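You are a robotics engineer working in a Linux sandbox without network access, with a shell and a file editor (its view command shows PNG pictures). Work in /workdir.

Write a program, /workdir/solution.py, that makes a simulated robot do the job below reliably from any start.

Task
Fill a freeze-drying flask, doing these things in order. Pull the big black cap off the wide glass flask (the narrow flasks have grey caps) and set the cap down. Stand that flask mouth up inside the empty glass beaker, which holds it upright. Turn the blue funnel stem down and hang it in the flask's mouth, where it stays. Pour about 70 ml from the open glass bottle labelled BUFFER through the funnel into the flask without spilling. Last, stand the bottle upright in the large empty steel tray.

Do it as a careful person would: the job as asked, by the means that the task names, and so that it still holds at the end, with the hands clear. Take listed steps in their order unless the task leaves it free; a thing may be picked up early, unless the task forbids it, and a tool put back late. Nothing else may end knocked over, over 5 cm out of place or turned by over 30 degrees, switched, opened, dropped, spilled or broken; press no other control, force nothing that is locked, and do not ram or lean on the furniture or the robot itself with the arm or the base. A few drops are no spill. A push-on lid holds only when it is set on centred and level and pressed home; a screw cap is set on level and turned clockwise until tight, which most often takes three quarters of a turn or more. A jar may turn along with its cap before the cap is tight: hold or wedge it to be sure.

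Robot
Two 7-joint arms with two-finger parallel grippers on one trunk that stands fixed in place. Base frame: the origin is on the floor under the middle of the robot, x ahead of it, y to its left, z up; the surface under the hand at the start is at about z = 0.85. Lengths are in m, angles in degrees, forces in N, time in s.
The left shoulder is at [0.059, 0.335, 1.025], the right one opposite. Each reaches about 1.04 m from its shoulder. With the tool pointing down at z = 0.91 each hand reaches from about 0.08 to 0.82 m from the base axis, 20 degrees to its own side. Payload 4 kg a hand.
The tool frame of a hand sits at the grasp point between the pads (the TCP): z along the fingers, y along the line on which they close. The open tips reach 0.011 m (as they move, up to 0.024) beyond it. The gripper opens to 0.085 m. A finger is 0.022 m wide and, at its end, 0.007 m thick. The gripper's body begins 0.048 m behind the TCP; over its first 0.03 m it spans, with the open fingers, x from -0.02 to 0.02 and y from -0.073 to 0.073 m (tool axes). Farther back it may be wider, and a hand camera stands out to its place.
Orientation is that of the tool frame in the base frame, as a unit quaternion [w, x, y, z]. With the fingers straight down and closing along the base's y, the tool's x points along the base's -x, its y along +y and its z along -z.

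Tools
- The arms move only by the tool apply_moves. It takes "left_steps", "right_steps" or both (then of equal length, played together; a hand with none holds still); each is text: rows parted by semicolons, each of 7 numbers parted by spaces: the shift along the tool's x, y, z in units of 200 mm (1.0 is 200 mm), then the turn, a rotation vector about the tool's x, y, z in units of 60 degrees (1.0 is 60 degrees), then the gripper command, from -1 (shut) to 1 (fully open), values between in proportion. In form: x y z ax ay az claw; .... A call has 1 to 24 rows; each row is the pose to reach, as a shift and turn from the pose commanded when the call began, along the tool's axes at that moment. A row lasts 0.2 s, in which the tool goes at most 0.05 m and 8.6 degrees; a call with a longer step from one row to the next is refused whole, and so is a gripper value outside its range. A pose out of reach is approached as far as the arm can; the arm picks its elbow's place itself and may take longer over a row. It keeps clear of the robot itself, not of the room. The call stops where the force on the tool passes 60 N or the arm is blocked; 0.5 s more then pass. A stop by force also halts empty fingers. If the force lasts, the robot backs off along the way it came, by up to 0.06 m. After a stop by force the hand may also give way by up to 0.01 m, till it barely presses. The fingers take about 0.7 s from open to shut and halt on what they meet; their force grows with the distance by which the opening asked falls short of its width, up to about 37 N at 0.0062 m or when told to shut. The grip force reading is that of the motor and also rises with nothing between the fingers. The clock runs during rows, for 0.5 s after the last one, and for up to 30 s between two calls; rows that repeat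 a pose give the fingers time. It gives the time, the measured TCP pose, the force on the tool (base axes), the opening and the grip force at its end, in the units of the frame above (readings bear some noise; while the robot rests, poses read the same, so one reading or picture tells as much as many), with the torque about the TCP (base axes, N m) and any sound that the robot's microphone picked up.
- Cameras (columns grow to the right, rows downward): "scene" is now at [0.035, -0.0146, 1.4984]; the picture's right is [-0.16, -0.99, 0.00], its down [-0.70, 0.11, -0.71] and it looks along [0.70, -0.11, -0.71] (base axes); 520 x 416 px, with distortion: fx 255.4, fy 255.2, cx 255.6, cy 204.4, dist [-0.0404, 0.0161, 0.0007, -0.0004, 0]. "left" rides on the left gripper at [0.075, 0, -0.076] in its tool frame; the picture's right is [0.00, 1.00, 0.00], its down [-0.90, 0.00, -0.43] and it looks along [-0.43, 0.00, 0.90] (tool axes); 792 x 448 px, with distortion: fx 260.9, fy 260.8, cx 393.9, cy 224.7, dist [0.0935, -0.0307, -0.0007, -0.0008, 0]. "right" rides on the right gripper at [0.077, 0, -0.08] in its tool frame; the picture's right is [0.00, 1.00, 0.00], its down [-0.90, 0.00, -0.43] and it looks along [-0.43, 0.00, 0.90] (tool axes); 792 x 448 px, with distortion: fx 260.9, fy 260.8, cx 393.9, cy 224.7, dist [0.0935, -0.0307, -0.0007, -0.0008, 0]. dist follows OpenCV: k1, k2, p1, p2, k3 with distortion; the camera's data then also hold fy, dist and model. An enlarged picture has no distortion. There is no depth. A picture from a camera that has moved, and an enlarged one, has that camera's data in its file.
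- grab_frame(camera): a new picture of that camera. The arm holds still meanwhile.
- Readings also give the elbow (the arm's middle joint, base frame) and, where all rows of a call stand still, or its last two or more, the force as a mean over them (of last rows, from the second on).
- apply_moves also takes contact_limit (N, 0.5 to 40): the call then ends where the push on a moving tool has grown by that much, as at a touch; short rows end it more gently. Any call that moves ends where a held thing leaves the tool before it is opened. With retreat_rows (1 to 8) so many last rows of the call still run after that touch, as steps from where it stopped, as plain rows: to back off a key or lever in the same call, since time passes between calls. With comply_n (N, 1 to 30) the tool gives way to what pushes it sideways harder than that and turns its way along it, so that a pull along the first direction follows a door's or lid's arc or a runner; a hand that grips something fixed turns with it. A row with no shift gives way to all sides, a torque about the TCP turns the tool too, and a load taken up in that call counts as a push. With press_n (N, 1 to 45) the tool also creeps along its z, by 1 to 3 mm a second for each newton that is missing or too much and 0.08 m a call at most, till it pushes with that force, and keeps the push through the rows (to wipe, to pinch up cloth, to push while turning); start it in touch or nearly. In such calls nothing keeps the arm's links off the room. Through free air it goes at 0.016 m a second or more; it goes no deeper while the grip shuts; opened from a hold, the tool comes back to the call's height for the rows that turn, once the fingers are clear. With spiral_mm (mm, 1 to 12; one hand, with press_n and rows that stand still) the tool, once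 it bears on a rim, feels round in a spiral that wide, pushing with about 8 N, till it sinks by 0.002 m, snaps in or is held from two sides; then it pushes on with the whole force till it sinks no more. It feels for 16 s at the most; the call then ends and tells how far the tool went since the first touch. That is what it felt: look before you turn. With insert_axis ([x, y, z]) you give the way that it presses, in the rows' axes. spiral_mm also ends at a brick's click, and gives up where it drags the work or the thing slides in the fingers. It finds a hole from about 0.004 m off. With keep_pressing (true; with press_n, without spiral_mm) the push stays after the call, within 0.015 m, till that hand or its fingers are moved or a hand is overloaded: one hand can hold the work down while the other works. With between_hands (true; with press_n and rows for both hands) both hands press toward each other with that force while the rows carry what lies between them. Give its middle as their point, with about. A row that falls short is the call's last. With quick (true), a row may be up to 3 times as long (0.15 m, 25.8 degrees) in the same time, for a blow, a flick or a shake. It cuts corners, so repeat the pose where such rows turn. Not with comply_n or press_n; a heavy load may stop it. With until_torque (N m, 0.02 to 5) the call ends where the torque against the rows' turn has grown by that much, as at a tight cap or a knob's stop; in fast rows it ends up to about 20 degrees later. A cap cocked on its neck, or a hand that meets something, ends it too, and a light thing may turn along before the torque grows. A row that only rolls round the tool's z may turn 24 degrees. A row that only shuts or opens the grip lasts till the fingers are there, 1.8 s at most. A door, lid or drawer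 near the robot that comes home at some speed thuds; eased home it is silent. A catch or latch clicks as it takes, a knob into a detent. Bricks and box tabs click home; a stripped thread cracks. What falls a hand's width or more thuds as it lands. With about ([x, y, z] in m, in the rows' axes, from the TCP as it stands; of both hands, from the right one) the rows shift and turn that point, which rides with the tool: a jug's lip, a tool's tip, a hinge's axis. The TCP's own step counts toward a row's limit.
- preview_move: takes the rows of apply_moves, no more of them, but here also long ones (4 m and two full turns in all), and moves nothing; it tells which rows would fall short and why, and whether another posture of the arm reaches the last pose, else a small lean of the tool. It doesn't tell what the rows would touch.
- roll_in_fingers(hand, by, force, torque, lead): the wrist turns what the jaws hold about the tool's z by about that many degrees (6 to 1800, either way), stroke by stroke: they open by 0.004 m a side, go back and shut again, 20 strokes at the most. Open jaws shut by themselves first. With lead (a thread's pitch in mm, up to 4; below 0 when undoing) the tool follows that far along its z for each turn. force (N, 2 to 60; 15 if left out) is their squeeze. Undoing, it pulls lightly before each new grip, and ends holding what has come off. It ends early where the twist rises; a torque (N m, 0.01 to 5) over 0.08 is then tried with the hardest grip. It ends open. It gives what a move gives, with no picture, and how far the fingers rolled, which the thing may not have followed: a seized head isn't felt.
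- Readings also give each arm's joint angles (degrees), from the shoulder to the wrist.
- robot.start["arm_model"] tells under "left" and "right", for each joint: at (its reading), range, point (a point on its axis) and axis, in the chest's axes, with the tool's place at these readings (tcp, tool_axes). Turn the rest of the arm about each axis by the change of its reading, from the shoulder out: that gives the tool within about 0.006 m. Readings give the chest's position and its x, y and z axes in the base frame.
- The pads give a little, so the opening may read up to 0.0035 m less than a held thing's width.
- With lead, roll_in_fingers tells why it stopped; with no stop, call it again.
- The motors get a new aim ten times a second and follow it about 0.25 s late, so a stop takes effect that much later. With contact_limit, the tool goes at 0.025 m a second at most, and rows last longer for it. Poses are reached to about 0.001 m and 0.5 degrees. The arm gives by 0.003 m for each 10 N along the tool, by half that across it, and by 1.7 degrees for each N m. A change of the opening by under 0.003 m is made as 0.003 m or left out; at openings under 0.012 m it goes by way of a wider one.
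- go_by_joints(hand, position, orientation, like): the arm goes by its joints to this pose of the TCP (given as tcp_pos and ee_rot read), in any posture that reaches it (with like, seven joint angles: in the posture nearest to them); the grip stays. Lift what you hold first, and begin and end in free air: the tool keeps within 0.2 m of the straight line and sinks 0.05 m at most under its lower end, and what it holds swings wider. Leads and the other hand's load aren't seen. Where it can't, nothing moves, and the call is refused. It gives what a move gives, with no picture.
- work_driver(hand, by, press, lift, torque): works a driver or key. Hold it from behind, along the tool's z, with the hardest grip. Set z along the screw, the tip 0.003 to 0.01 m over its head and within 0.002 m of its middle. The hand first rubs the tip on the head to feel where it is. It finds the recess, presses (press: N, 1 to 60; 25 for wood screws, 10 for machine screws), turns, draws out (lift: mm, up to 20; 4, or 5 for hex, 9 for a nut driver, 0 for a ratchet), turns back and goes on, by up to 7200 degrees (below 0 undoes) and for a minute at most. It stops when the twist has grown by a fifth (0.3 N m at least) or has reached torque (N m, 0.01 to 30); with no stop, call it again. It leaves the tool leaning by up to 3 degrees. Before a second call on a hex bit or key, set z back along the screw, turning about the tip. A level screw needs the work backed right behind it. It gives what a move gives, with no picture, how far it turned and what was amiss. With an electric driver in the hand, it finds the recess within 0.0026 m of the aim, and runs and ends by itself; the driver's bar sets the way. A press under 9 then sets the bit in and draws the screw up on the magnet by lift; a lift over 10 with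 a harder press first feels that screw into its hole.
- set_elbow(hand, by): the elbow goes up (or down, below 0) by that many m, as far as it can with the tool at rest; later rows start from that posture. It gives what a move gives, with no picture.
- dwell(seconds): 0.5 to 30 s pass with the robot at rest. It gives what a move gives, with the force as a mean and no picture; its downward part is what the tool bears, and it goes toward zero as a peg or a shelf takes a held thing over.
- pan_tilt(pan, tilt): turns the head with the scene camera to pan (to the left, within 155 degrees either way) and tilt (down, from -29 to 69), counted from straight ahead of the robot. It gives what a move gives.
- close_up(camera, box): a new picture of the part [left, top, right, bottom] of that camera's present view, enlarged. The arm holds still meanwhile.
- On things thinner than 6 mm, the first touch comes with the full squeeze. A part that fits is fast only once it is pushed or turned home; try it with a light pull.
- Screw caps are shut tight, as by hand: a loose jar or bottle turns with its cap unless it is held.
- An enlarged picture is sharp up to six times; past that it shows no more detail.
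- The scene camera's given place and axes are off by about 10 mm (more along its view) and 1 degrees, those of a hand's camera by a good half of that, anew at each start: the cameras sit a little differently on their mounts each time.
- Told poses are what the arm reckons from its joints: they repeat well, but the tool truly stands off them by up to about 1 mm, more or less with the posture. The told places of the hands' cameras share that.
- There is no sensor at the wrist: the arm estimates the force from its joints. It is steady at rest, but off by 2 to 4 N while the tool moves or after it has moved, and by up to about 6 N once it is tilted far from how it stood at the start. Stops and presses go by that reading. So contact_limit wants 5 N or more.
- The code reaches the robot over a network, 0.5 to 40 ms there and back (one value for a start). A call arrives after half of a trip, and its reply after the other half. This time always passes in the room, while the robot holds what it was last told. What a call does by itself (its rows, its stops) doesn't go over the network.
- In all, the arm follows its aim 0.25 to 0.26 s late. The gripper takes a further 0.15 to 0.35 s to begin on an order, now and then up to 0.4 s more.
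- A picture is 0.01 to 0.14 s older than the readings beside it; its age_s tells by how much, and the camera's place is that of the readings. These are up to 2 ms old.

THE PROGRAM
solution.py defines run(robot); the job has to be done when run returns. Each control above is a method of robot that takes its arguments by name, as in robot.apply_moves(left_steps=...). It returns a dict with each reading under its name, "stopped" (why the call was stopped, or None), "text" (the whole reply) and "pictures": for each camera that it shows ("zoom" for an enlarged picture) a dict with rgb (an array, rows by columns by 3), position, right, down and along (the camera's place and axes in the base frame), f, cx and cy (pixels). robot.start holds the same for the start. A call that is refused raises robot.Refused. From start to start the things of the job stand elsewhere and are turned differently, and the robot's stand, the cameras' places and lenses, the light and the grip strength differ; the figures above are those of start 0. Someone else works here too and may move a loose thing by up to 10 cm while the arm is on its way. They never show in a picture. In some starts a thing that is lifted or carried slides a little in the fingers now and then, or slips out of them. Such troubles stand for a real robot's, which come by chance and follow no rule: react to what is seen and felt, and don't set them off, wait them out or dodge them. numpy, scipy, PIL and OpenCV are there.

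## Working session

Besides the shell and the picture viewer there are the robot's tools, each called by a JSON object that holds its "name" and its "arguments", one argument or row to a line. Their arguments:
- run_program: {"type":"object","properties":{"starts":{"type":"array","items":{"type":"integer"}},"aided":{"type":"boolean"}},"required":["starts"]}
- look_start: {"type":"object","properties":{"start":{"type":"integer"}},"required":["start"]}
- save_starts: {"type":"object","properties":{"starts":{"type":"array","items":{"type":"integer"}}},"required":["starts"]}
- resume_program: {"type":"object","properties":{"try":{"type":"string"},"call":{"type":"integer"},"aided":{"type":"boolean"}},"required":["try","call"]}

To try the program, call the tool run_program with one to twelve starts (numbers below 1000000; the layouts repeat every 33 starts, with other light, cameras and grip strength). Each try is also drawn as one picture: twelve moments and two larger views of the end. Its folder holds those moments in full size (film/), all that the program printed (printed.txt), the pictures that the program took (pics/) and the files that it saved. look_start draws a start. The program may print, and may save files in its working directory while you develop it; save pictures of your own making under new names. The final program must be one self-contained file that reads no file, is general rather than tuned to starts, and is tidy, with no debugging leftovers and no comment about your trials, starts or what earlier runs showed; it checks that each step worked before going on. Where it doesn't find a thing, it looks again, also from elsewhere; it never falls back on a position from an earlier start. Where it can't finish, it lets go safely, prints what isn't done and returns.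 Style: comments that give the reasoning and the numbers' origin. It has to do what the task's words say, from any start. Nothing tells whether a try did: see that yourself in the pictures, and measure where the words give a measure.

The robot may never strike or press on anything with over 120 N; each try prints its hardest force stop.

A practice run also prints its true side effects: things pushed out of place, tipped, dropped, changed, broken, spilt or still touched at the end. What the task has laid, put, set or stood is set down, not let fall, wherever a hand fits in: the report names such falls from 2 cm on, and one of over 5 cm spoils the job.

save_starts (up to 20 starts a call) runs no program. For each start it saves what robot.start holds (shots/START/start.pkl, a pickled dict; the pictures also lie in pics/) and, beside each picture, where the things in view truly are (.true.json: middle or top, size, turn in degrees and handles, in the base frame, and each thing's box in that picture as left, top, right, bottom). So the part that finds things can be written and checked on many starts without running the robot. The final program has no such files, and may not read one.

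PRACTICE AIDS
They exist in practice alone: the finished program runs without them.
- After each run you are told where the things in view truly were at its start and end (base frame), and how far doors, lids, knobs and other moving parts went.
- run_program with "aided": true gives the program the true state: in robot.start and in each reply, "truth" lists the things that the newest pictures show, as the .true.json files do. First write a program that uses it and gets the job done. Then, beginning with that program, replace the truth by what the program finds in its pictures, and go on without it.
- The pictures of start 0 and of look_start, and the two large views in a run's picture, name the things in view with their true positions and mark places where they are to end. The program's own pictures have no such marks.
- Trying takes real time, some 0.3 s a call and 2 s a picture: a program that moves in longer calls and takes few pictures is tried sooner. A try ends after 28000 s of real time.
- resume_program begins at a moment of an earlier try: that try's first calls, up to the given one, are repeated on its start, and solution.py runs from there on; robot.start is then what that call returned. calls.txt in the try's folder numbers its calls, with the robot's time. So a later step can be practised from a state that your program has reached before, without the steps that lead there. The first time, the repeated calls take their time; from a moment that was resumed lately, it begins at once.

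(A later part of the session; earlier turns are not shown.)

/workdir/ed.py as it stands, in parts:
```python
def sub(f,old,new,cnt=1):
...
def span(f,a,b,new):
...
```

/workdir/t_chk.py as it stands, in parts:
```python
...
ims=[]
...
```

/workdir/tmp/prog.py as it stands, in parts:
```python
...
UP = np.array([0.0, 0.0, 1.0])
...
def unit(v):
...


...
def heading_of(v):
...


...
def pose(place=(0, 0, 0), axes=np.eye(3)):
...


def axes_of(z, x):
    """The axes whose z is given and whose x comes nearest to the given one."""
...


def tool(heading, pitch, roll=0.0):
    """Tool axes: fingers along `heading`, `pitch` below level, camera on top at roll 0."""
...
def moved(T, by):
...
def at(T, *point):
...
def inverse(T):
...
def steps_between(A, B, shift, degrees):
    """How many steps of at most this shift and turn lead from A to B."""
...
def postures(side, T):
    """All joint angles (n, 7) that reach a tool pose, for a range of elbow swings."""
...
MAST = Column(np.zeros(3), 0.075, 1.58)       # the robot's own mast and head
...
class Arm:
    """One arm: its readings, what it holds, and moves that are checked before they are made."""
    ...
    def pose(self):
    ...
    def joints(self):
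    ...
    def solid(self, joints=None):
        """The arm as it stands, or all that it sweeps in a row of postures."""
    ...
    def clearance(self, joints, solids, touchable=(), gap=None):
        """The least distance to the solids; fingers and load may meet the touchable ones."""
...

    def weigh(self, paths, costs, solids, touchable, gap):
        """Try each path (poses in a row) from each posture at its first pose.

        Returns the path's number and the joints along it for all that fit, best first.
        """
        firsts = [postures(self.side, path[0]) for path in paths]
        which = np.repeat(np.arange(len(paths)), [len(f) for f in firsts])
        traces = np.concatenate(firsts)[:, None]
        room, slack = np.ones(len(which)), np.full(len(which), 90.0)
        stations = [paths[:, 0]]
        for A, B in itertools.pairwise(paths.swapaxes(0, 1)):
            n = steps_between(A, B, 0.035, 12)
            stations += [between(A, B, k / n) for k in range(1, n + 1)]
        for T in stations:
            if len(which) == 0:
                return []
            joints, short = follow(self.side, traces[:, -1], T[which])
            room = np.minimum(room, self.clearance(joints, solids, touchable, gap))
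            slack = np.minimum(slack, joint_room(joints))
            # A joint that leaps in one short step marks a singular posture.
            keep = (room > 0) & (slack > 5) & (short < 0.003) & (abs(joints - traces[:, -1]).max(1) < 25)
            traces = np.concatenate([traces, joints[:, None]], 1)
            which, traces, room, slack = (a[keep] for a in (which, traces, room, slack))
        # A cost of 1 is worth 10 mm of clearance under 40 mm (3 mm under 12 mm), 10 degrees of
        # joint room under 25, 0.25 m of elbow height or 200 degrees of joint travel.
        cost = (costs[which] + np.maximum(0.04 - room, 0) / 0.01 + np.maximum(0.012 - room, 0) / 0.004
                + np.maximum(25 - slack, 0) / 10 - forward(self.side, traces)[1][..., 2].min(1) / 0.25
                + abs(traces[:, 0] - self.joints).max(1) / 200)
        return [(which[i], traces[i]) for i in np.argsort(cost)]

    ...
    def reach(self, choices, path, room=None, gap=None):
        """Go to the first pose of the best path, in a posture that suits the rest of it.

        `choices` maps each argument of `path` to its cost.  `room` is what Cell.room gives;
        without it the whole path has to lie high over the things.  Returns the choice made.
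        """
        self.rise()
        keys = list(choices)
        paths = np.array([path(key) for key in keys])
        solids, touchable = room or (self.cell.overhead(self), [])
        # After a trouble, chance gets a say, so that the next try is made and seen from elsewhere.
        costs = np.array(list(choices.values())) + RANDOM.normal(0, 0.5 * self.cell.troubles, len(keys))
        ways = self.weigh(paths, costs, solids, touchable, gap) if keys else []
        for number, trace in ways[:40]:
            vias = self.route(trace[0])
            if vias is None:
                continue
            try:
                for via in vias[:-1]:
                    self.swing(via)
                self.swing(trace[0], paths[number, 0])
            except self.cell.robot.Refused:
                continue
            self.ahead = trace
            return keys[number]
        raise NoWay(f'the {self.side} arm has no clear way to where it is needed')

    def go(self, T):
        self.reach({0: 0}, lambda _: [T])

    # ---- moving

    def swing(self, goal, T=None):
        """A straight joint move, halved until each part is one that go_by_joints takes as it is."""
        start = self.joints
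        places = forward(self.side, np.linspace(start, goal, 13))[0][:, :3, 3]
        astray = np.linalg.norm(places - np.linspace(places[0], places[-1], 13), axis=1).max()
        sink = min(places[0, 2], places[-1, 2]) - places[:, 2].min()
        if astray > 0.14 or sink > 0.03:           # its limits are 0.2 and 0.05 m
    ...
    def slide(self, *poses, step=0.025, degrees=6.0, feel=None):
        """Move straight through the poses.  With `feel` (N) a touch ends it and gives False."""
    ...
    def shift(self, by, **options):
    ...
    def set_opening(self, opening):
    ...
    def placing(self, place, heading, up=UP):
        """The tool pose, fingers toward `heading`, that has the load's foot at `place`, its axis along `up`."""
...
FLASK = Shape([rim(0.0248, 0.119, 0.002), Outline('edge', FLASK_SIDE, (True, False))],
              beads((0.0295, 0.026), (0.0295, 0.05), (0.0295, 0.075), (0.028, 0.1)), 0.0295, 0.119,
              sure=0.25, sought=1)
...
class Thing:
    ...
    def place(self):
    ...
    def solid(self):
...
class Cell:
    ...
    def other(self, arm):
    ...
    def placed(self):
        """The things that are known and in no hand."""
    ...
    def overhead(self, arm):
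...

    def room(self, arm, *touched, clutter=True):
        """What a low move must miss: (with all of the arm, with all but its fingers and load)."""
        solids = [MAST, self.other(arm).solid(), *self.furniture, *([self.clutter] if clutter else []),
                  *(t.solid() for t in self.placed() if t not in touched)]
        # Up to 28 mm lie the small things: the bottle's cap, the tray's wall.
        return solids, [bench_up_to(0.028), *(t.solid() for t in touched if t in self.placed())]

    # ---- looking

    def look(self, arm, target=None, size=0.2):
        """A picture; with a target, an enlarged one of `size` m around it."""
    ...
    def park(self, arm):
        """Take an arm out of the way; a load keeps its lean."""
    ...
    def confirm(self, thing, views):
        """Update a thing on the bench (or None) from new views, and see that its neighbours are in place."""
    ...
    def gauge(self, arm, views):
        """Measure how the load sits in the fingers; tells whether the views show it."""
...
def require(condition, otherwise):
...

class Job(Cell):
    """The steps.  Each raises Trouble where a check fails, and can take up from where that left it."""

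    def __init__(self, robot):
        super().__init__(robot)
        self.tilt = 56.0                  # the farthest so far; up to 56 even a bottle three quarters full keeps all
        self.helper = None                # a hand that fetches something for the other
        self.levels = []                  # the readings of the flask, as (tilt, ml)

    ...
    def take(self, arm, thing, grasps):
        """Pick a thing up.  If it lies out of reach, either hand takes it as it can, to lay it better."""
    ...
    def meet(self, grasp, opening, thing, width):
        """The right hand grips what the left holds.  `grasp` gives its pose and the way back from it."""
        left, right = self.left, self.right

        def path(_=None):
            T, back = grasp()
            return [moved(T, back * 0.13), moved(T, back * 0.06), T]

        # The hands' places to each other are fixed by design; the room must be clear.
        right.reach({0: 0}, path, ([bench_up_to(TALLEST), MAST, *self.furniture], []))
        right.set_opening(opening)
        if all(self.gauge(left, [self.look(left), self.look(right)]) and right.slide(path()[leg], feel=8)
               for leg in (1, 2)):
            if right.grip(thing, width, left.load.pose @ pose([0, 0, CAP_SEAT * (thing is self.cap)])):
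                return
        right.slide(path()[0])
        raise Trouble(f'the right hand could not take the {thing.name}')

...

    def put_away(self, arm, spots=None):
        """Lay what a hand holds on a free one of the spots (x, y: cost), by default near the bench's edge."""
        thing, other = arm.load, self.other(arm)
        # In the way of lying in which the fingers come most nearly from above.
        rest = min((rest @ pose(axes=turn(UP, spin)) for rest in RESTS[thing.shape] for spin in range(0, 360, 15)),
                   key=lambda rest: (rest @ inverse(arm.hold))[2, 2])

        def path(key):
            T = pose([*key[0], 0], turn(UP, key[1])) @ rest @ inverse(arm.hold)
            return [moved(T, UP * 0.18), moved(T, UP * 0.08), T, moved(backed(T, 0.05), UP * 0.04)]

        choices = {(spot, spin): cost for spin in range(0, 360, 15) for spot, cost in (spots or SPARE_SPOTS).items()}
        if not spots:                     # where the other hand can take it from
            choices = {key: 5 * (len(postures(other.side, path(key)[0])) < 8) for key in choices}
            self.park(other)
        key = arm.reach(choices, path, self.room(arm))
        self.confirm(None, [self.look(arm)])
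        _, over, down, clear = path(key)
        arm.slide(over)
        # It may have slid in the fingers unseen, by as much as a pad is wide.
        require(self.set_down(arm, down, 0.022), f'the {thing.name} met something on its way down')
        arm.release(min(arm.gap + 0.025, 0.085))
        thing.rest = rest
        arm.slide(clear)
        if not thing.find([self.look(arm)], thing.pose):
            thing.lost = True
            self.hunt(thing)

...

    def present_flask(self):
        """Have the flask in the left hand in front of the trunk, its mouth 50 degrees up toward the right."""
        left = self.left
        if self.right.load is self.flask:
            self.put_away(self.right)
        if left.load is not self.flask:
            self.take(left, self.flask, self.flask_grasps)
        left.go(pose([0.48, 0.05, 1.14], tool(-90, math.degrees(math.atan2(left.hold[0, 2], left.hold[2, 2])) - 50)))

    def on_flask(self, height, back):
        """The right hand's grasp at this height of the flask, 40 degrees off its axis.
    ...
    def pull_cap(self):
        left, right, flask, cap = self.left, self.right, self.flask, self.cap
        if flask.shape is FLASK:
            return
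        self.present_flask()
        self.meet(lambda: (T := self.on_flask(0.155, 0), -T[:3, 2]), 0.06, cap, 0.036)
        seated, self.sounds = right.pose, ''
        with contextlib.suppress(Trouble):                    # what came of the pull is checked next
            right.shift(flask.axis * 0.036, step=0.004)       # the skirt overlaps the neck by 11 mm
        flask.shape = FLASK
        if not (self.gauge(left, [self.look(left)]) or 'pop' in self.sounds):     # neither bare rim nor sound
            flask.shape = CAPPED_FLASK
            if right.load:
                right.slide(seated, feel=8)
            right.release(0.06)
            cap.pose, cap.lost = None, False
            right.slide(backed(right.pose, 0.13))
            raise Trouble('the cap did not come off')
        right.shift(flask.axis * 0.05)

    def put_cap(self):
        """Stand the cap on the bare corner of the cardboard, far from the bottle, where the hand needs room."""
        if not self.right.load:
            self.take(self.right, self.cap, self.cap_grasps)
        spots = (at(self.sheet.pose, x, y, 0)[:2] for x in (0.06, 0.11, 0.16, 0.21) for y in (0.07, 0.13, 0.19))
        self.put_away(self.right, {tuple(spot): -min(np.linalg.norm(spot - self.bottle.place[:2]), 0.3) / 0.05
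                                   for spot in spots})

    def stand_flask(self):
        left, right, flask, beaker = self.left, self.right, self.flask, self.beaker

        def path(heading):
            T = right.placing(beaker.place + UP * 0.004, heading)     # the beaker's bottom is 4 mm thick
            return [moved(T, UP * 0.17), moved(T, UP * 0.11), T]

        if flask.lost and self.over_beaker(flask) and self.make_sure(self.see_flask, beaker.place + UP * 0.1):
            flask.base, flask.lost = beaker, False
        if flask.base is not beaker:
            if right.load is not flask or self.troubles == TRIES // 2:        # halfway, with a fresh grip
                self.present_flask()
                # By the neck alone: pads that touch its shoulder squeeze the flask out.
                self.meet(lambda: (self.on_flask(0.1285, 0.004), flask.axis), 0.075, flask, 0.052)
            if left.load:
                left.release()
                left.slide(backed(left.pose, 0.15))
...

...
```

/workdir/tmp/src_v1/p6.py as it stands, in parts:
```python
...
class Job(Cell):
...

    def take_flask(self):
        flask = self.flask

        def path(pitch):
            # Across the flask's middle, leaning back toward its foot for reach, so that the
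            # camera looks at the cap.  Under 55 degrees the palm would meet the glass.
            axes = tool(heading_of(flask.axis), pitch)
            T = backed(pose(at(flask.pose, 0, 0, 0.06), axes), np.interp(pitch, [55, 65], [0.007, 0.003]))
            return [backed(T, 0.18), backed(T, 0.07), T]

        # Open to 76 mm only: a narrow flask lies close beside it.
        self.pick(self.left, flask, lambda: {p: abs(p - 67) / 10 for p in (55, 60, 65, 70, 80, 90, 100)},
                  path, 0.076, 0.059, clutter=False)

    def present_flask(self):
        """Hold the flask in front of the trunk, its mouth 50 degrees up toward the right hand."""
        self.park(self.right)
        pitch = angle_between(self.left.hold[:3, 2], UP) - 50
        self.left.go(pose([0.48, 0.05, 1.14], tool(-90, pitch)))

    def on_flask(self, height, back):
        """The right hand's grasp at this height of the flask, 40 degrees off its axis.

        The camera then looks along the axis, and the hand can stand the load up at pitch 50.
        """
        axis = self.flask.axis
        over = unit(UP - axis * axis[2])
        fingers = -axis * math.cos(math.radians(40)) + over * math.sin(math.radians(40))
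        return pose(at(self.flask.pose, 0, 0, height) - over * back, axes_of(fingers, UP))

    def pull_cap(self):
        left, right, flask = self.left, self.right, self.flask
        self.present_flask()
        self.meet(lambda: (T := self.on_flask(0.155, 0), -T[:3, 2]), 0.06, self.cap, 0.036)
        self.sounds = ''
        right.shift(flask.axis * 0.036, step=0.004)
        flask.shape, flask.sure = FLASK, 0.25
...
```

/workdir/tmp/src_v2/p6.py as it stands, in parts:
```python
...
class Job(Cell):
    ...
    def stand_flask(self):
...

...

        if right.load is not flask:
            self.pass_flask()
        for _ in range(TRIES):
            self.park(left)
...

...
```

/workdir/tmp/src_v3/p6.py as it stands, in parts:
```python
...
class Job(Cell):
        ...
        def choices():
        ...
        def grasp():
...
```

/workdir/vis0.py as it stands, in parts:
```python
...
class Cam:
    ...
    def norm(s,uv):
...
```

```bash
cd /workdir && cat mock.py src/dev.py mk.sh ed.py && python t_chk.py runs/026_*
```

```text
"""kinematic stand-in for the robot, for planner tests"""
import sys,pickle,numpy as np
sys.path.insert(0,'/workdir/tmp')
import prog as P
from scipy.spatial.transform import Rotation
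class Refused(Exception): pass
class Mock:
    Refused=Refused
    def __init__(s,n,verbose=False):
        s.start=pickle.load(open(f'/workdir/shots/{n}/start.pkl','rb')); s.j={h:np.array(s.start[h+'_joint angles']) for h in('left','right')}
        s.gap={'left':.085,'right':.085}; s.t=0; s.v=verbose; s.calls=0; s.width={'left':0,'right':0}
    def reply(s):
        r={'stopped':None,'time':s.t}; s.calls+=1
        for h in s.j:
            T=P.forward(h,s.j[h])[0]; x,y,z,w=Rotation.from_matrix(T[:3,:3]).as_quat()
            r.update({h+'_tcp_pos':T[:3,3],h+'_ee_rot':[w,x,y,z],h+'_joint angles':s.j[h],h+'_finger_gap':s.gap[h]})
        return r
    def go_by_joints(s,hand,position,orientation,like):
        s.t+=abs(s.j[hand]-like).max()/20+1; s.j[hand]=np.array(like)
        if s.v: print('   joints',hand,np.round(position,3),np.round(like).astype(int))
        return s.reply()
    def apply_moves(s,left_steps=None,right_steps=None,**kw):
        for h,t in(('left',left_steps),('right',right_steps)):
            if t is None: continue
            T0=P.forward(h,s.j[h])[0]
            for row in t.split(';'):
                r=np.array(row.split(),float); T=T0@P.pose(r[:3]*.2,Rotation.from_rotvec(np.radians(r[3:6]*60)).as_matrix())
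                s.j[h]=P.follow(h,s.j[h][None],T[None])[0][0]; s.t+=.2; s.gap[h]=max((r[6]+1)/2*.085,s.width[h] if r[6]<-.99 else 0)
        return s.reply()
    def grab_frame(s,camera): return {'pictures':s.start['pictures']}

import json,glob,time,traceback
def layout(n):
    T={}
    for f in glob.glob(f'/workdir/shots/{n}/pics/*.true.json'):
        for t in json.load(open(f))['things']:
            if 'centre' in t: T[t['name']]=t
    return T
def stub(job,rb,T,rng=None):
    def xy(n,d): 
        c=np.array(T[n]['centre'][:2]) if n in T else np.array(d)
        return c
    f=xy('wide glass flask',[.76,.07]); sh=f-[.76,.07]
    def survey():
        job.park(job.right)
        for arm in(job.left,job.right):
            n=len(list(job.tour(arm))); job.park(arm)
            if n<6: print('  tour',arm.side,n)
        job.flask.pose=P.pose([*f,0],P.turn(P.UP,-26))@P.pose([-.0595,0,0])@P.RESTS[P.CAPPED_FLASK][0]
        job.sheet.pose=P.pose([.572+sh[0],-.24+sh[1],.854],P.turn(P.UP,-4.4))
        for t,n,d in((job.beaker,'lab beaker',(.45,.05)),(job.funnel,'funnel',(.45,.3)),(job.bottle,'lab bottle',(.5,-.45)),(job.tray,'steel instrument tray',(.4,-.25))):
            t.pose=P.pose([*xy(n,d),.85],P.turn(P.UP,T[n]['yaw'] if n in T else 0))
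        job.furnish()
        if rng is not None:
            t=[job.flask,job.beaker,job.beaker,job.funnel,job.bottle,job.tray][rng.integers(6)]; p0=t.pose
            for k in range(100):
                t.pose=P.moved(p0,P.level(rng.uniform(0,360))*rng.uniform(.06,.1))
                if t.place[0]>.335+sh[0] and all(np.linalg.norm((o.place-t.place)[:2])>min(o.shape.radius,.08)+min(t.shape.radius,.08)+.02 for o in job.placed() if o is not t) and min(b.distance(t.place+P.UP*.02) for b in job.furniture+([job.clutter] if t is not job.flask else []))>t.shape.radius+.01: break
            else: t.pose=p0
            job.note_moved=(t.name,t.place.round(2))
    job.survey=survey; job.look=lambda *a,**k:(job.notes.append(a[1:] and (round(90-float(P.angle_between(P.at(a[0].pose,.077,0,-.08)-a[1],P.UP))),round(P.heading_of(a[1]-P.at(a[0].pose,.077,0,-.08))-P.heading_of(job.right.pose[:3,2])),round(float(np.linalg.norm(P.at(a[0].pose,.077,0,-.08)-a[1])),2))),None)[1]; job.notes=[]; job.confirm=lambda *a:True; job.dose=lambda k:job.look(job.left,job.flask.place+P.UP*.03) or job.right.slide(job.pouring(k,70),job.pouring(k,85),job.pouring(k,100)); job.gauge=lambda *a:True; job.still_there=lambda t:True; job.make_sure=lambda c,t:(job.see_flask(0) if c==job.see_flask else True)
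    def see_flask(v): job.flask.pose=P.pose(job.beaker.place+P.UP*.004); return True
    job.see_flask=see_flask; job.see_funnel=lambda v:True
    g=P.Arm.grip
    for arm in(job.left,job.right):
        def grip(thing,width,T,arm=arm): rb.width[arm.side]=width; return g(arm,thing,width,T)
        arm.grip=grip
    job.set_down=lambda arm,T,play=0:arm.slide(T); P.Thing.find=lambda *a:True
    rb.dwell=lambda seconds:rb.reply()
    if hasattr(P,'Gauge'): pass
    if os.path.exists('/workdir/mock_extra.py'): exec(open('/workdir/mock_extra.py').read())
import os,io,contextlib
def dropper(job,rb,rng,name):
    """the thing leaves the hand once, at a random swing, and lands near below"""
    t=getattr(job,name); st={'n':rng.integers(1,5 if name!='cap' else 2)}; sw=P.Arm.swing
    for arm in(job.left,job.right):
        def swing(goal,T=None,arm=arm):
            sw(arm,goal,T)
            if arm.load is t and t is not job.other(arm).load:
                st['n']-=1
                if st['n']==0:
                    arm.load=None; t.lost=True; rb.gap[arm.side]=0; job.note_moved=f'drop {name} {arm.side}'; raise P.Slipped('slip')
        arm.swing=swing
    def hunt(th):
        R=P.RESTS[th.shape]; p0=th.place*[1,1,0]
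        for k in range(1000):
            th.rest=R[-1] if th is job.funnel and rng.random()<.8 else R[rng.integers(len(R))]
            th.pose=P.pose(p0+P.level(rng.uniform(0,360))*rng.uniform(0,.15+k/1000),P.turn(P.UP,rng.uniform(0,360)))@th.rest@P.pose(axes=P.turn(P.UP,rng.uniform(0,360)))
            b=th.solid()
            if th.middle[0]>.33 and all((o.distance(b.middles)-b.radii).min()>0.0 for o in job.furniture+[x.solid() for x in job.placed()]): break
        th.lost=False; job.note_moved+=f' at {th.middle.round(2)} axis {th.axis.round(1)}'
        for a in(job.left,job.right):
            if not a.load: a.set_opening(.085)
    job.hunt=hunt; job.over_beaker=lambda t:False
if __name__=='__main__':
    v='-v' in sys.argv; mv='-m' in sys.argv; dr=[a[2:] for a in sys.argv if a[:2]=='-d']
    for n in [int(a) for a in sys.argv[1:] if a[0]!='-']:
        rb=Mock(n%33,v); job=P.Job(rb); stub(job,rb,layout(n%33),np.random.default_rng(n) if mv else None); t=time.time(); out='ok'; buf=io.StringIO()
        if dr: dropper(job,rb,np.random.default_rng(n),dr[0])
        for name in 'survey pull_cap put_cap stand_flask hang_funnel pour put_bottle'.split():
            if v: print(name,round(time.time()-t,1))
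            with contextlib.redirect_stdout(sys.stdout if v else buf):
                if not job.attempt(getattr(job,name)): out=f'FAIL {name} beaker {job.beaker.place.round(2)} bottle {job.bottle.place.round(2)}'; break
        import resource
        print(n,out,getattr(job,'note_moved',''),buf.getvalue().replace('Trouble: the ','').replace(' arm has no clear way to where it is needed','!').replace('\n',' '),'t %.0f cpu %.0f mem %d'%(rb.t,time.time()-t,resource.getrusage(0).ru_maxrss/1000),flush=True)


# ---- development wrapper (not part of the final program)
import pickle as _pickle, time as _time, traceback as _tb
np.set_printoptions(precision=4, suppress=True, linewidth=200)
_LOG = []
_TRUTH = {}; _REF = []
class _Spy:
    def __init__(s, robot): s._r = robot; s.last = robot.start; s._t(robot.start)
    def _t(s, r):
        for t in r.get('truth') or []:
            if 'centre' in t: _TRUTH[t['name']] = t
    def __getattr__(s, k):
        f = getattr(s._r, k)
        if k in ('start', 'Refused'): return f
        def g(**kw):
            try: r = f(**kw)
            except s._r.Refused as e:
                _REF.append(dict(n=len(_LOG), joints=s.last.get(kw.get('hand', 'left') + '_joint angles'), why=str(e), **kw)); k == 'go_by_joints' or print('  REFUSED', k, str(e)[:150]); raise
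            s._t(r)
            if 'left_tcp_pos' in r: s.last = r
            _LOG.append(dict(call=k, kw=kw, reply={a: b for a, b in r.items() if a not in ('pictures', 'arm_model')},
                             pictures={a: {x: (cv2.imencode('.png', y)[1] if x == 'rgb' else y) for x, y in b.items()} for a, b in (r.get('pictures') or {}).items()}))
            if r.get('stopped') and 'contact_limit' not in kw: print('  STOPPED', len(_LOG), k, r['stopped'])
            if r.get('heard') not in (None, '', 'pop'): print('  heard', len(_LOG), r['heard'])
            return r
        return g
_run = run
def run(robot):
    t0 = _time.time(); c0 = _time.process_time()
    try: _run(_Spy(robot))
    except Exception: print(_tb.format_exc()[-1500:])
    finally:
        _LOG[0].update(refused=_REF, start=robot.start)
        _pickle.dump(_LOG, open('log.pkl', 'wb')); print('real %.0f cpu %.0f calls %d refused %d' % (_time.time() - t0, _time.process_time() - c0, len(_LOG), len(_REF)))
_FITS = []
_fit, _look = fit, Cell.look
_NAMES = {id(v.parts[0]): k for k, v in list(globals().items()) if isinstance(v, Shape)}
def fit(parts, T, views, *a, **k):
    m = _fit(parts, T, views, *a, **k)
    if 0 < len(views) < 6 and id(parts[0]) in _NAMES:
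        import sys
        _FITS.append(dict(n=len(_LOG), name=_NAMES[id(parts[0])], nparts=len(parts), by='<'.join(sys._getframe(k).f_code.co_name[:7] for k in (2, 3, 4)), T0=T, T=m.pose, scores=m.scores, cover=m.cover, views=[v.call for v in views]))
    return m
def _looked(self, arm, *a, **k):
    v = _look(self, arm, *a, **k); v.call = len(_LOG); _LOG[-1]['mounts'] = dict(left=self.left.mount, right=self.right.mount); _LOG[0]['fits'] = _FITS
    return v
Cell.look = _looked

def _trace(cls, name):
    f = getattr(cls, name)
    def g(self, *a, **k):
        r = f(self, *a, **k)
        if not r and r is not None or name == 'hunt': print(f'  [{len(_LOG)} {name} {getattr(a[0], "name", getattr(a[0], "side", "")) if a else ""} {r}]', end='')
        return r
    setattr(cls, name, g)
for _n in ('hunt', 'make_sure', 'gauge', 'set_down', 'still_there', 'see_flask', 'see_funnel'): _trace(Job, _n)
_trace(Arm, 'grip')

_init = Trouble.__init__
def _ti(self, m): _init(self, f'{m} @{len(_LOG)}')
Trouble.__init__ = _ti
_read = read_flask
def read_flask(*a):
    r = _read(*a)
    if r is not None: print('%d:%.0f' % (len(_LOG), r), end=' ')
    return r
cat src/p[1-9].py > tmp/prog.py; if [ "$1" = final ]; then cp tmp/prog.py solution.py; else cat tmp/prog.py src/dev.py $1 > solution.py; fi; python -m py_compile solution.py; wc -l solution.py
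def sub(f,old,new,cnt=1):
    f=f'/workdir/src/{f}.py'; s=open(f).read(); assert s.count(old)>=1,(f,old); open(f,'w').write(s.replace(old,new) if cnt==0 else s.replace(old,new,cnt))
def span(f,a,b,new):
    f=f'/workdir/src/{f}.py'; s=open(f).read(); i=s.index(a); j=s.index(b,i) if b else len(s); open(f,'w').write(s[:i]+new+s[j:])
```

View /workdir/tmp/s.png

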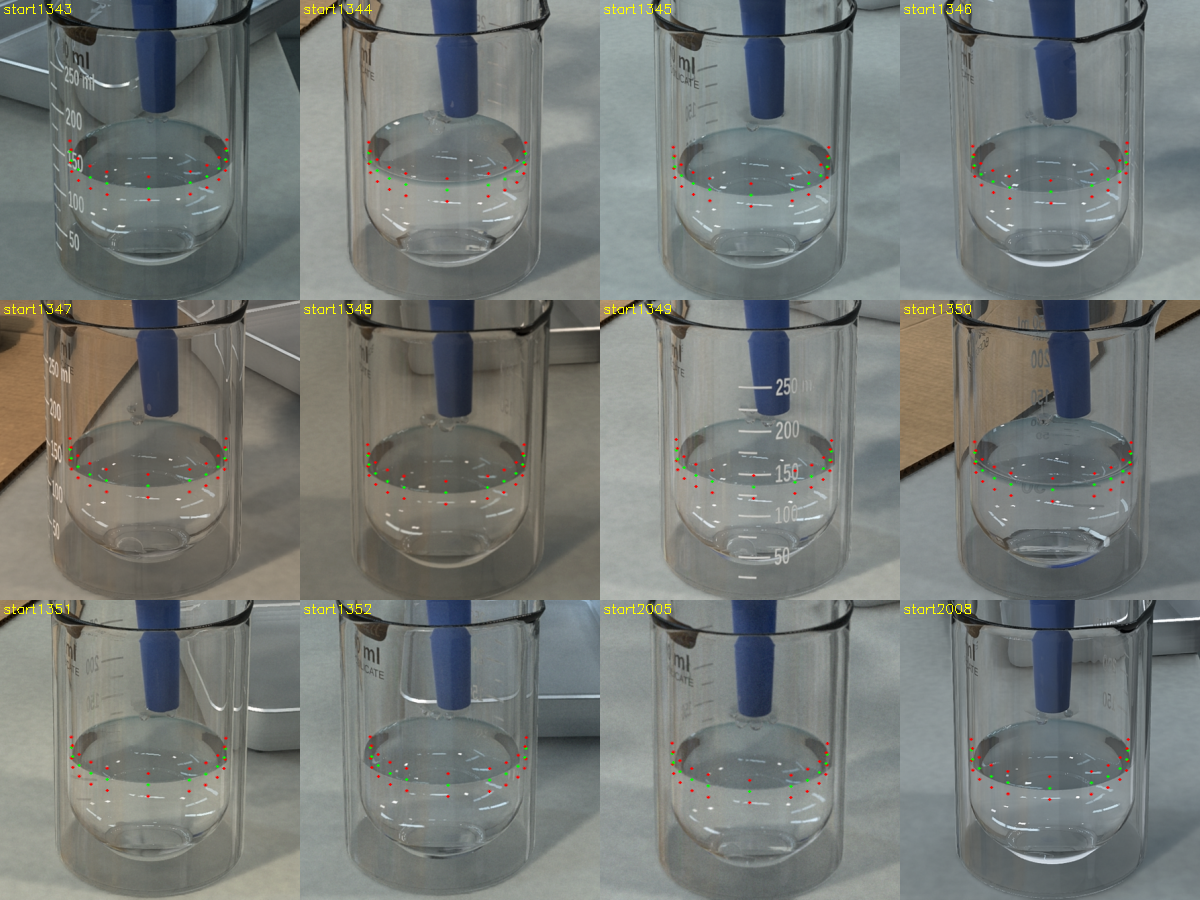

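```bash
cd /workdir && ls runs | tail -15 && cat t_chk.py && cat t_slide.py && cat runs/026_*2008*/printed.txt
```

```text
025_start1340
025_start1341
025_start1342
026_start1343
026_start1344
026_start1345
026_start1346
026_start1347
026_start1348
026_start1349
026_start1350
026_start1351
026_start1352
026_start2005
026_start2008
"""last dose picture of logged runs, upright, with 60/70/80 ml ticks"""
from off import *
ims=[]
for run in sys.argv[1:]:
    run=os.path.basename(run.rstrip('/')); L=pickle.load(open(f'runs/{run}/log.pkl','rb')); M=[e['mounts'] for e in L if 'mounts' in e][-1]
    c=[i+1 for i,e in enumerate(L) if e['call']=='close_up' and L[i-1]['call']=='dwell' and L[i-1]['kw']['seconds']>3][-1]
    v=load(run,M,[c])[0][0]; F=L[0]['fits']
    fl=[f for f in F if f['name']=='FLASK' and f['nparts']==1 and f['n']<c][-1]['T'][:3,3]
    k=300/v.rgb.shape[0]; im=cv2.resize(bgr(v),None,fx=k,fy=k,interpolation=cv2.INTER_AREA); im=cv2.normalize(im,None,0,255,cv2.NORM_MINMAX)
    face=heading_of(v.eye-fl)
    for ml,col in((60,(0,0,255)),(70,(0,255,0)),(80,(0,0,255))):
        h=(ml/1.03+8.6)/(math.pi*BORE**2*1e6)+.0035-.0007
        dots(im,v.pixels(np.array([fl+UP*h+BORE*level(face+a) for a in(-90,-75,-60,-45,-30,0,30,45,60,75,90)])),col,k,r=14)
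    if v.pose[2,1]>0: im=im[::-1,::-1].copy()
    w=im.shape[1]; im=im[:,w//2-150:w//2+150].copy()
    cv2.putText(im,run[4:],(3,13),0,.45,(0,255,255),1); ims.append(im)
grid(ims,4)
from off import *
n=0
for f in sorted(glob.glob('runs/01[89]_*/log.pkl')+glob.glob('runs/02[01456789]*/log.pkl')+glob.glob('runs/03*/log.pkl')):
    L=pickle.load(open(f,'rb')); F=L[0].get('fits',[]); g={}; out=[]; n+=1
    for x in F:
        if 'best_of' in x['by']: g.setdefault((x['n'],x['name']),[]).append(x)
    for (c,name),xs in g.items():
        b=max(xs,key=lambda x:Match(None,x['scores'],x['cover']).merit); T0=xs[1]['T0']
        r=[e['reply'] for e in L[:c] if 'left_tcp_pos' in e['reply']][-1]
        tcp=min((np.array(r[s+'_tcp_pos']) for s in('left','right') if r[s+'_finger_gap']<.072),key=lambda p:np.linalg.norm(p-T0[:3,3]),default=None)
        if tcp is None: continue
        d=at(b['T']@inverse(T0),*tcp)-tcp; a=angle_between(b['T'][:3,2],T0[:3,2])
        if (np.linalg.norm(d)>.007 or a>9) and b['scores'][0]>.4: out.append(f"{name[:6]}@{c} z{tcp[2]:.2f} d{(d*1000).round().astype(int)} {a:.0f}°")
    for i,e in enumerate(L,1):
        if 'left the tool' in str(e['reply'].get('stopped')):
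            s='left' if 'left hand' in e['reply']['stopped'] else 'right'; p=[x['reply'] for x in L[:i-1] if 'left_tcp_pos' in x['reply']][-1]
            out.append(f"DROP@{i} {s[0]} gap{p[s+'_finger_gap']:.3f} z{e['reply'][s+'_tcp_pos'][2]:.2f}")
    if out: print(f[5:-8],'; '.join(out))
print(n)
  STOPPED 57 apply_moves stopped in row 3 (right hand): the held thing left the tool; the commanded pose is now the measured one
  heard 57 thud
  heard 58 thud
Trouble: the black cap slipped out of the right hand @58.
  heard 59 thud, thud
Trouble: the black cap was not found @89.
Trouble: the black cap was not found @120.
Trouble: the black cap was not found @152.
Trouble: the black cap was not found @184.
Trouble: the black cap was not found @217.
Trouble: the black cap was not found @253.
Trouble: the black cap was not found @285.
Trouble: the black cap was not found @319.
Trouble: the funnel is not where it was @357.
  [366 hunt funnel None]464:39 467:61 470:68 Not done: setting the cap down
real 1433 cpu 291 calls 496 refused 1
```

```bash
cd /workdir && python - <<'EOF'
from ed import *
# planner: costs are returned; a path can also begin in the present posture
span('p2','    def weigh(self','        which = np.repeat','''    def weigh(self, paths, costs, room, gap=None, firsts=None):
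        """Try each path (poses in a row) from each posture at its first pose, or from those given.

        Returns the cost, the path's number and the joints along it for all that fit, best first.
        """
        firsts = firsts or [postures(self.side, path[0]) for path in paths]
''')
sub('p2','''        room, slack = np.ones(len(which)), np.full(len(which), 90.0)''','''        free, slack = np.ones(len(which)), np.full(len(which), 90.0)''')
sub('p2','''            room = np.minimum(room, self.clearance(joints, solids, touchable, gap))''','''            free = np.minimum(free, self.clearance(joints, *room, gap))''')
sub('p2','''            keep = (room > 0) &''','''            keep = (free > 0) &''')
sub('p2','''            which, traces, room, slack = (a[keep] for a in (which, traces, room, slack))''','''            which, traces, free, slack = (a[keep] for a in (which, traces, free, slack))''')
sub('p2','''np.maximum(0.04 - room, 0) / 0.01 + np.maximum(0.012 - room, 0) / 0.004''','''np.maximum(0.04 - free, 0) / 0.01 + np.maximum(0.012 - free, 0) / 0.004''')
sub('p2','''        return [(which[i], traces[i]) for i in np.argsort(cost)]''','''        return [(cost[i], which[i], traces[i]) for i in np.argsort(cost)]''')
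sub('p2','''        solids, touchable = room or (self.cell.overhead(self), [])
''','')
sub('p2','''        ways = self.weigh(paths, costs, solids, touchable, gap) if keys else []
        for number, trace in ways[:40]:''','''        ways = self.weigh(paths, costs, room or (self.cell.overhead(self), []), gap) if keys else []
        for _, number, trace in ways[:40]:''')
sub('p2','''    def go(self, T):
        self.reach({0: 0}, lambda _: [T])
''','''    def go(self, T):
        self.reach({0: 0}, lambda _: [T])

    def straight_on(self, choices, path, room):
        """The best choice whose path a short straight move leads to from here, or None."""
        keys = list(choices)
        paths = np.array([[self.pose, *path(key)] for key in keys])
        costs = np.array([choices[key] + steps_between(*way[:2], 0.02, 10) / 3 for key, way in zip(keys, paths)])
        ways = self.weigh(paths, costs, room, firsts=[self.joints[None]] * len(keys))
        return keys[ways[0][1]] if ways else None
''')
span('p5','    def room(self','        # Up to 28 mm','''    def room(self, arm, *touched, clutter=True):
        """What a low move must miss: (with all of the arm, with all but its fingers and load).

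        Without an arm, it is the room for a handover: there the hands keep apart by design.
        """
        solids = [MAST, *self.furniture, *(t.solid() for t in self.placed() if t not in touched)]
        solids += ([self.clutter] if clutter else []) + ([self.other(arm).solid()] if arm else [])
''')
span('p6','        def path(_=None):\n            T, back = grasp()','        if all(self.gauge(left','''        def path(_=None):
            return approach(*grasp())

        right.reach({0: 0}, path, self.room(None))
        right.set_opening(opening)
        self.confirm(None, [self.look(right)])
''')
sub('p6','''class Job(Cell):''','''def approach(T, back):
    """The path to a grasp in a handover: a far look, a near look, the grasp."""
    return [moved(T, back * 0.13), moved(T, back * 0.06), T]


class Job(Cell):''')
sub('p6','''    def put_away(self, arm, spots=None):
        """Lay what a hand holds on a free one of the spots (x, y: cost), by default near the bench's edge."""
''','''    def put_away(self, arm, spots=None, low=False):
        """Lay what a hand holds on a free one of the spots (x, y: cost), by default near the bench's edge.

        With `low` the spots are close by and have been looked at, so the hand rises only if it must.
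        """
''')
sub('p6','''        key = arm.reach(choices, path, self.room(arm))
        self.confirm(None, [self.look(arm)])
        _, over, down, clear = path(key)''','''        key = low and arm.straight_on(choices, lambda key: path(key)[1:], self.room(arm))
        if not key:
            key = arm.reach(choices, path, self.room(arm))
            self.confirm(None, [self.look(arm)])
        _, over, down, clear = path(key)''')
span('p6','    def present_flask(self):','        seated, self.sounds','''    def take_flask(self):
        """Have the flask in the left hand, and the right one out of its way."""
        if self.right.load is self.flask:
            self.put_away(self.right)
        if self.left.load is not self.flask:
            self.take(self.left, self.flask, self.flask_grasps)
        self.park(self.right)

    def offer_cap(self):
        """Hold the flask low over the bare cardboard, mouth 30 degrees up, where the right hand gets at the cap.

        That is far from the bench's edge and from other glass, and nothing has far to fall.
        """
        left = self.left

        def path(key):
            *foot, heading = key
            T = left.placing(at(self.sheet.pose, *foot), heading, tool(heading, -30)[:, 2])
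            return [moved(T, UP * 0.13), T]

        # With the foot's middle at 50 mm, the glass clears the small things on the bench.
        keys = list(itertools.product((0.02, 0.06, 0.1, 0.14), (0.25, 0.3), (0.05, 0.09, 0.2), (-90, -105, -120)))
        pulls = np.array([approach(*on_cap(path(key)[1] @ left.hold)) for key in keys])
        ways = self.right.weigh(pulls, np.array([z / 0.01 - x / 0.1 for x, _, z, _ in keys]), self.room(None))
        key = left.reach({keys[number]: cost for cost, number, _ in ways[::-1]}, path, self.room(left))
        self.confirm(None, [self.look(left)])
        require(left.slide(path(key)[1], feel=8), 'the flask met something on its way down')

    def pull_cap(self):
        left, right, flask, cap = self.left, self.right, self.flask, self.cap
        if flask.shape is FLASK:
            return
        self.take_flask()
        self.offer_cap()
        self.meet(lambda: on_cap(flask.pose), 0.06, cap, 0.036)
''')
sub('p6','''        right.shift(flask.axis * 0.05)
''','''        right.shift(flask.axis * [0.05, 0.05, 0])
''')
span('p6','    def put_cap(self):','    def stand_flask','''    def put_cap(self):
        """Stand the cap on the bare corner of the cardboard, away from the bottle, where the hand needs room."""
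        just_pulled = bool(self.right.load) and not self.troubles
        if not self.right.load:
            self.take(self.right, self.cap, self.cap_grasps)
        spots = (at(self.sheet.pose, x, y, 0)[:2] for x in (0.06, 0.11, 0.16, 0.21) for y in (0.05, 0.09, 0.13, 0.19))
        self.put_away(self.right, {tuple(spot): -min(np.linalg.norm(spot - self.bottle.place[:2]), 0.3) / 0.05
                                   for spot in spots}, just_pulled)

    def pass_flask(self):
        """Have the bare flask in the right hand.  The left offers it before the trunk, mouth 50 degrees up."""
        self.take_flask()
        pitch = math.degrees(math.atan2(self.left.hold[0, 2], self.left.hold[2, 2])) - 50
        self.left.go(pose([0.48, 0.05, 1.14], tool(-90, pitch)))
        self.meet(lambda: on_neck(self.flask.pose), 0.075, self.flask, 0.052)

''')
sub('p6','''                self.present_flask()
                # By the neck alone: pads that touch its shoulder squeeze the flask out.
                self.meet(lambda: (self.on_flask(0.1285, 0.004), flask.axis), 0.075, flask, 0.052)
''','''                self.pass_flask()
''')
sub('p6','''class Job(Cell):''','''def on_cap(flask):
    """The grasp of the cap's boss on a flask at this pose, and the way back.  The tips stop 5 mm over the skirt."""
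    return pose(at(flask, 0, 0, 0.155), axes_of(-flask[:3, 2], UP)), flask[:3, 2]


def on_neck(flask):
    """The grasp of the neck alone, since pads that touch the shoulder squeeze the flask out, and the way back.

    It is 40 degrees off the axis: the camera then looks along that, and the hand stands the flask up at pitch 50.
    """
    axis = flask[:3, 2]
    over = unit(UP - axis * axis[2])
    fingers = -axis * math.cos(math.radians(40)) + over * math.sin(math.radians(40))
    return pose(at(flask, 0, 0, 0.1285) - over * 0.004, axes_of(fingers, UP)), axis


class Job(Cell):''')
EOF
cat > mock_extra.py <<'EOF'
if '-k' in sys.argv:
    _so=P.Arm.straight_on; _re=P.Arm.reach
    def so(ch,path,room,arm=job.right):
        k=_so(arm,ch,path,room); job.note_moved=getattr(job,'note_moved',''); job.note_moved=str(job.note_moved)+f' hop {k and (P.at(P.inverse(job.sheet.pose),*k[0],.854).round(2)[:2].tolist(),round(P.heading_of(path(k)[0][:3,0])))} capz {job.cap.place[2]-.85:.3f}'; return k
    job.right.straight_on=so
    _oc=job.offer_cap
    def oc():
        _oc(); job.note_moved=str(getattr(job,'note_moved',''))+f' st {P.at(P.inverse(job.sheet.pose),*job.flask.place).round(2).tolist()} {P.heading_of(job.flask.axis):.0f}'
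    job.offer_cap=oc
EOF
sh mk.sh && (python mock.py $(seq 0 16) -k > tmp/m1.txt 2>&1 & python mock.py $(seq 17 32) -k > tmp/m2.txt 2>&1; wait; cat tmp/m1.txt tmp/m2.txt)
```

```text
2039 solution.py
Traceback (most recent call last):
  File "/workdir/mock.py", line 103, in <module>
    if not job.attempt(getattr(job,name)): out=f'FAIL {name} beaker {job.beaker.place.round(2)} bottle {job.bottle.place.round(2)}'; break
           ~~~~~~~~~~~^^^^^^^^^^^^^^^^^^^
  File "/workdir/tmp/prog.py", line 1490, in attempt
    step(*arguments)
    ~~~~^^^^^^^^^^^^
  File "/workdir/tmp/prog.py", line 1678, in pull_cap
    self.offer_cap()
    ~~~~~~~~~~~~~~^^
  File "<string>", line 8, in oc
NameError: name '_oc' is not defined
Traceback (most recent call last):
  File "/workdir/mock.py", line 103, in <module>
    if not job.attempt(getattr(job,name)): out=f'FAIL {name} beaker {job.beaker.place.round(2)} bottle {job.bottle.place.round(2)}'; break
           ~~~~~~~~~~~^^^^^^^^^^^^^^^^^^^
  File "/workdir/tmp/prog.py", line 1490, in attempt
    step(*arguments)
    ~~~~^^^^^^^^^^^^
  File "/workdir/tmp/prog.py", line 1678, in pull_cap
    self.offer_cap()
    ~~~~~~~~~~~~~~^^
  File "<string>", line 8, in oc
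NameError: name '_oc' is not defined
```

View /workdir/start0/pics/000_scene.png

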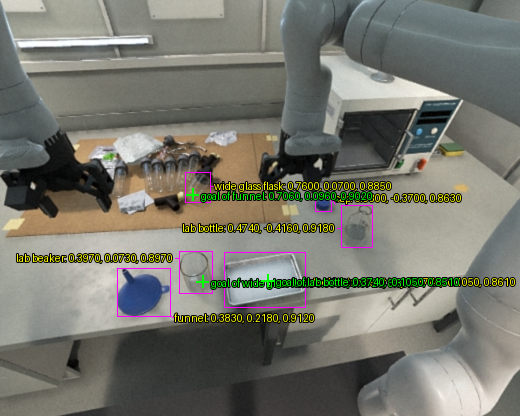

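```bash
cd /workdir && cat > mock_extra.py <<'EOF'
if '-k' in sys.argv:
    def so(ch,path,room,arm=job.right,job=job):
        k=P.Arm.straight_on(arm,ch,path,room); job.note_moved=str(getattr(job,'note_moved',''))+f' hop {k and (P.at(P.inverse(job.sheet.pose),*k[0],.854).round(2)[:2].tolist(),round(P.heading_of(path(k)[0][:3,0])))} capz {job.cap.place[2]-.85:.3f}'; return k
    job.right.straight_on=so
    def oc(job=job):
        P.Job.offer_cap(job); job.note_moved=str(getattr(job,'note_moved',''))+f' st {P.at(P.inverse(job.sheet.pose),*job.flask.place).round(2).tolist()} {P.heading_of(job.flask.axis):.0f}'
    job.offer_cap=oc
EOF
(python mock.py $(seq 0 16) -k > tmp/m1.txt 2>&1 & python mock.py $(seq 17 32) -k > tmp/m2.txt 2>&1; wait; cat tmp/m1.txt tmp/m2.txt)
```

```text
0 ok  st [0.06, 0.25, 0.05] -105 hop ([0.11, 0.05], 75) capz 0.126  t 281 cpu 22 mem 144
1 ok  st [0.06, 0.25, 0.05] -90 hop ([0.11, 0.05], 60) capz 0.126  t 267 cpu 18 mem 154
2 ok  st [0.06, 0.25, 0.05] -105 hop ([0.16, 0.05], 105) capz 0.126  t 277 cpu 23 mem 163
3 ok  st [0.02, 0.3, 0.05] -90 hop ([0.11, 0.05], 90) capz 0.126  t 285 cpu 23 mem 166
4 ok  st [0.02, 0.3, 0.05] -90 hop ([0.11, 0.05], 90) capz 0.126  t 279 cpu 21 mem 167
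5 ok  st [0.06, 0.25, 0.05] -105 hop ([0.06, 0.05], 45) capz 0.126  t 288 cpu 23 mem 173
6 ok  st [0.02, 0.25, 0.05] -90 hop ([0.06, 0.05], 45) capz 0.126  t 298 cpu 22 mem 179
7 ok  st [0.02, 0.25, 0.05] -90 hop ([0.06, 0.05], 60) capz 0.126  t 270 cpu 19 mem 179
8 ok  st [0.02, 0.3, 0.05] -90 hop ([0.11, 0.05], 90) capz 0.126  t 278 cpu 19 mem 179
9 ok  st [0.02, 0.3, 0.05] -105 hop ([0.06, 0.09], 75) capz 0.126  t 273 cpu 18 mem 179
10 ok  st [0.02, 0.25, 0.05] -90 hop ([0.06, 0.05], 60) capz 0.126  t 274 cpu 19 mem 180
11 ok  st [0.06, 0.25, 0.05] -105 hop ([0.06, 0.05], 45) capz 0.126  t 277 cpu 23 mem 180
12 ok  st [0.02, 0.25, 0.05] -90 hop ([0.06, 0.09], 75) capz 0.126  t 276 cpu 17 mem 180
13 ok  st [0.06, 0.25, 0.05] -105 hop ([0.11, 0.05], 75) capz 0.126  t 274 cpu 21 mem 180
14 ok  st [0.06, 0.25, 0.05] -105 hop ([0.11, 0.05], 75) capz 0.126  t 274 cpu 21 mem 180
15 ok  st [0.06, 0.25, 0.05] -105 hop ([0.06, 0.05], 45) capz 0.126  t 296 cpu 20 mem 180
16 ok  st [0.02, 0.3, 0.05] -90 hop ([0.11, 0.09], 90) capz 0.126  t 262 cpu 13 mem 180
17 ok  st [0.06, 0.25, 0.05] -105 hop ([0.06, 0.05], 45) capz 0.126  t 275 cpu 21 mem 146
18 ok  st [0.02, 0.3, 0.05] -105 hop ([0.11, 0.05], 105) capz 0.126  t 272 cpu 22 mem 153
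19 ok  st [0.02, 0.3, 0.05] -90 hop ([0.11, 0.05], 90) capz 0.126  t 274 cpu 26 mem 165
20 ok  st [0.02, 0.3, 0.05] -105 hop ([0.06, 0.13], 75) capz 0.126  t 266 cpu 21 mem 165
21 ok  st [0.02, 0.25, 0.05] -90 hop ([0.11, 0.05], 90) capz 0.126  t 278 cpu 20 mem 176
22 ok  st [0.02, 0.3, 0.05] -105 hop ([0.06, 0.09], 75) capz 0.126  t 276 cpu 23 mem 176
23 ok  st [0.02, 0.25, 0.05] -90 hop ([0.06, 0.05], 60) capz 0.126  t 282 cpu 24 mem 176
24 ok  st [0.02, 0.3, 0.05] -105 hop ([0.11, 0.13], 90) capz 0.126  t 274 cpu 21 mem 176
25 ok  st [0.06, 0.25, 0.05] -105 hop ([0.11, 0.05], 75) capz 0.126  t 278 cpu 20 mem 176
26 ok  st [0.06, 0.25, 0.05] -90 hop ([0.06, 0.05], 45) capz 0.126  t 280 cpu 20 mem 176
27 ok  st [0.1, 0.25, 0.05] -105 hop ([0.16, 0.05], 75) capz 0.126  t 283 cpu 22 mem 176
28 ok  st [0.02, 0.25, 0.05] -90 hop ([0.11, 0.05], 90) capz 0.126  t 284 cpu 20 mem 176
29 ok  st [0.06, 0.25, 0.05] -90 hop ([0.11, 0.05], 75) capz 0.126  t 265 cpu 18 mem 176
30 ok  st [0.02, 0.3, 0.05] -105 hop ([0.06, 0.09], 75) capz 0.126  t 277 cpu 19 mem 176
31 ok  st [0.02, 0.3, 0.05] -105 hop ([0.06, 0.09], 75) capz 0.126  t 277 cpu 21 mem 176
32 ok  st [0.02, 0.3, 0.05] -105 hop ([0.11, 0.13], 75) capz 0.126  t 261 cpu 20 mem 176
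```

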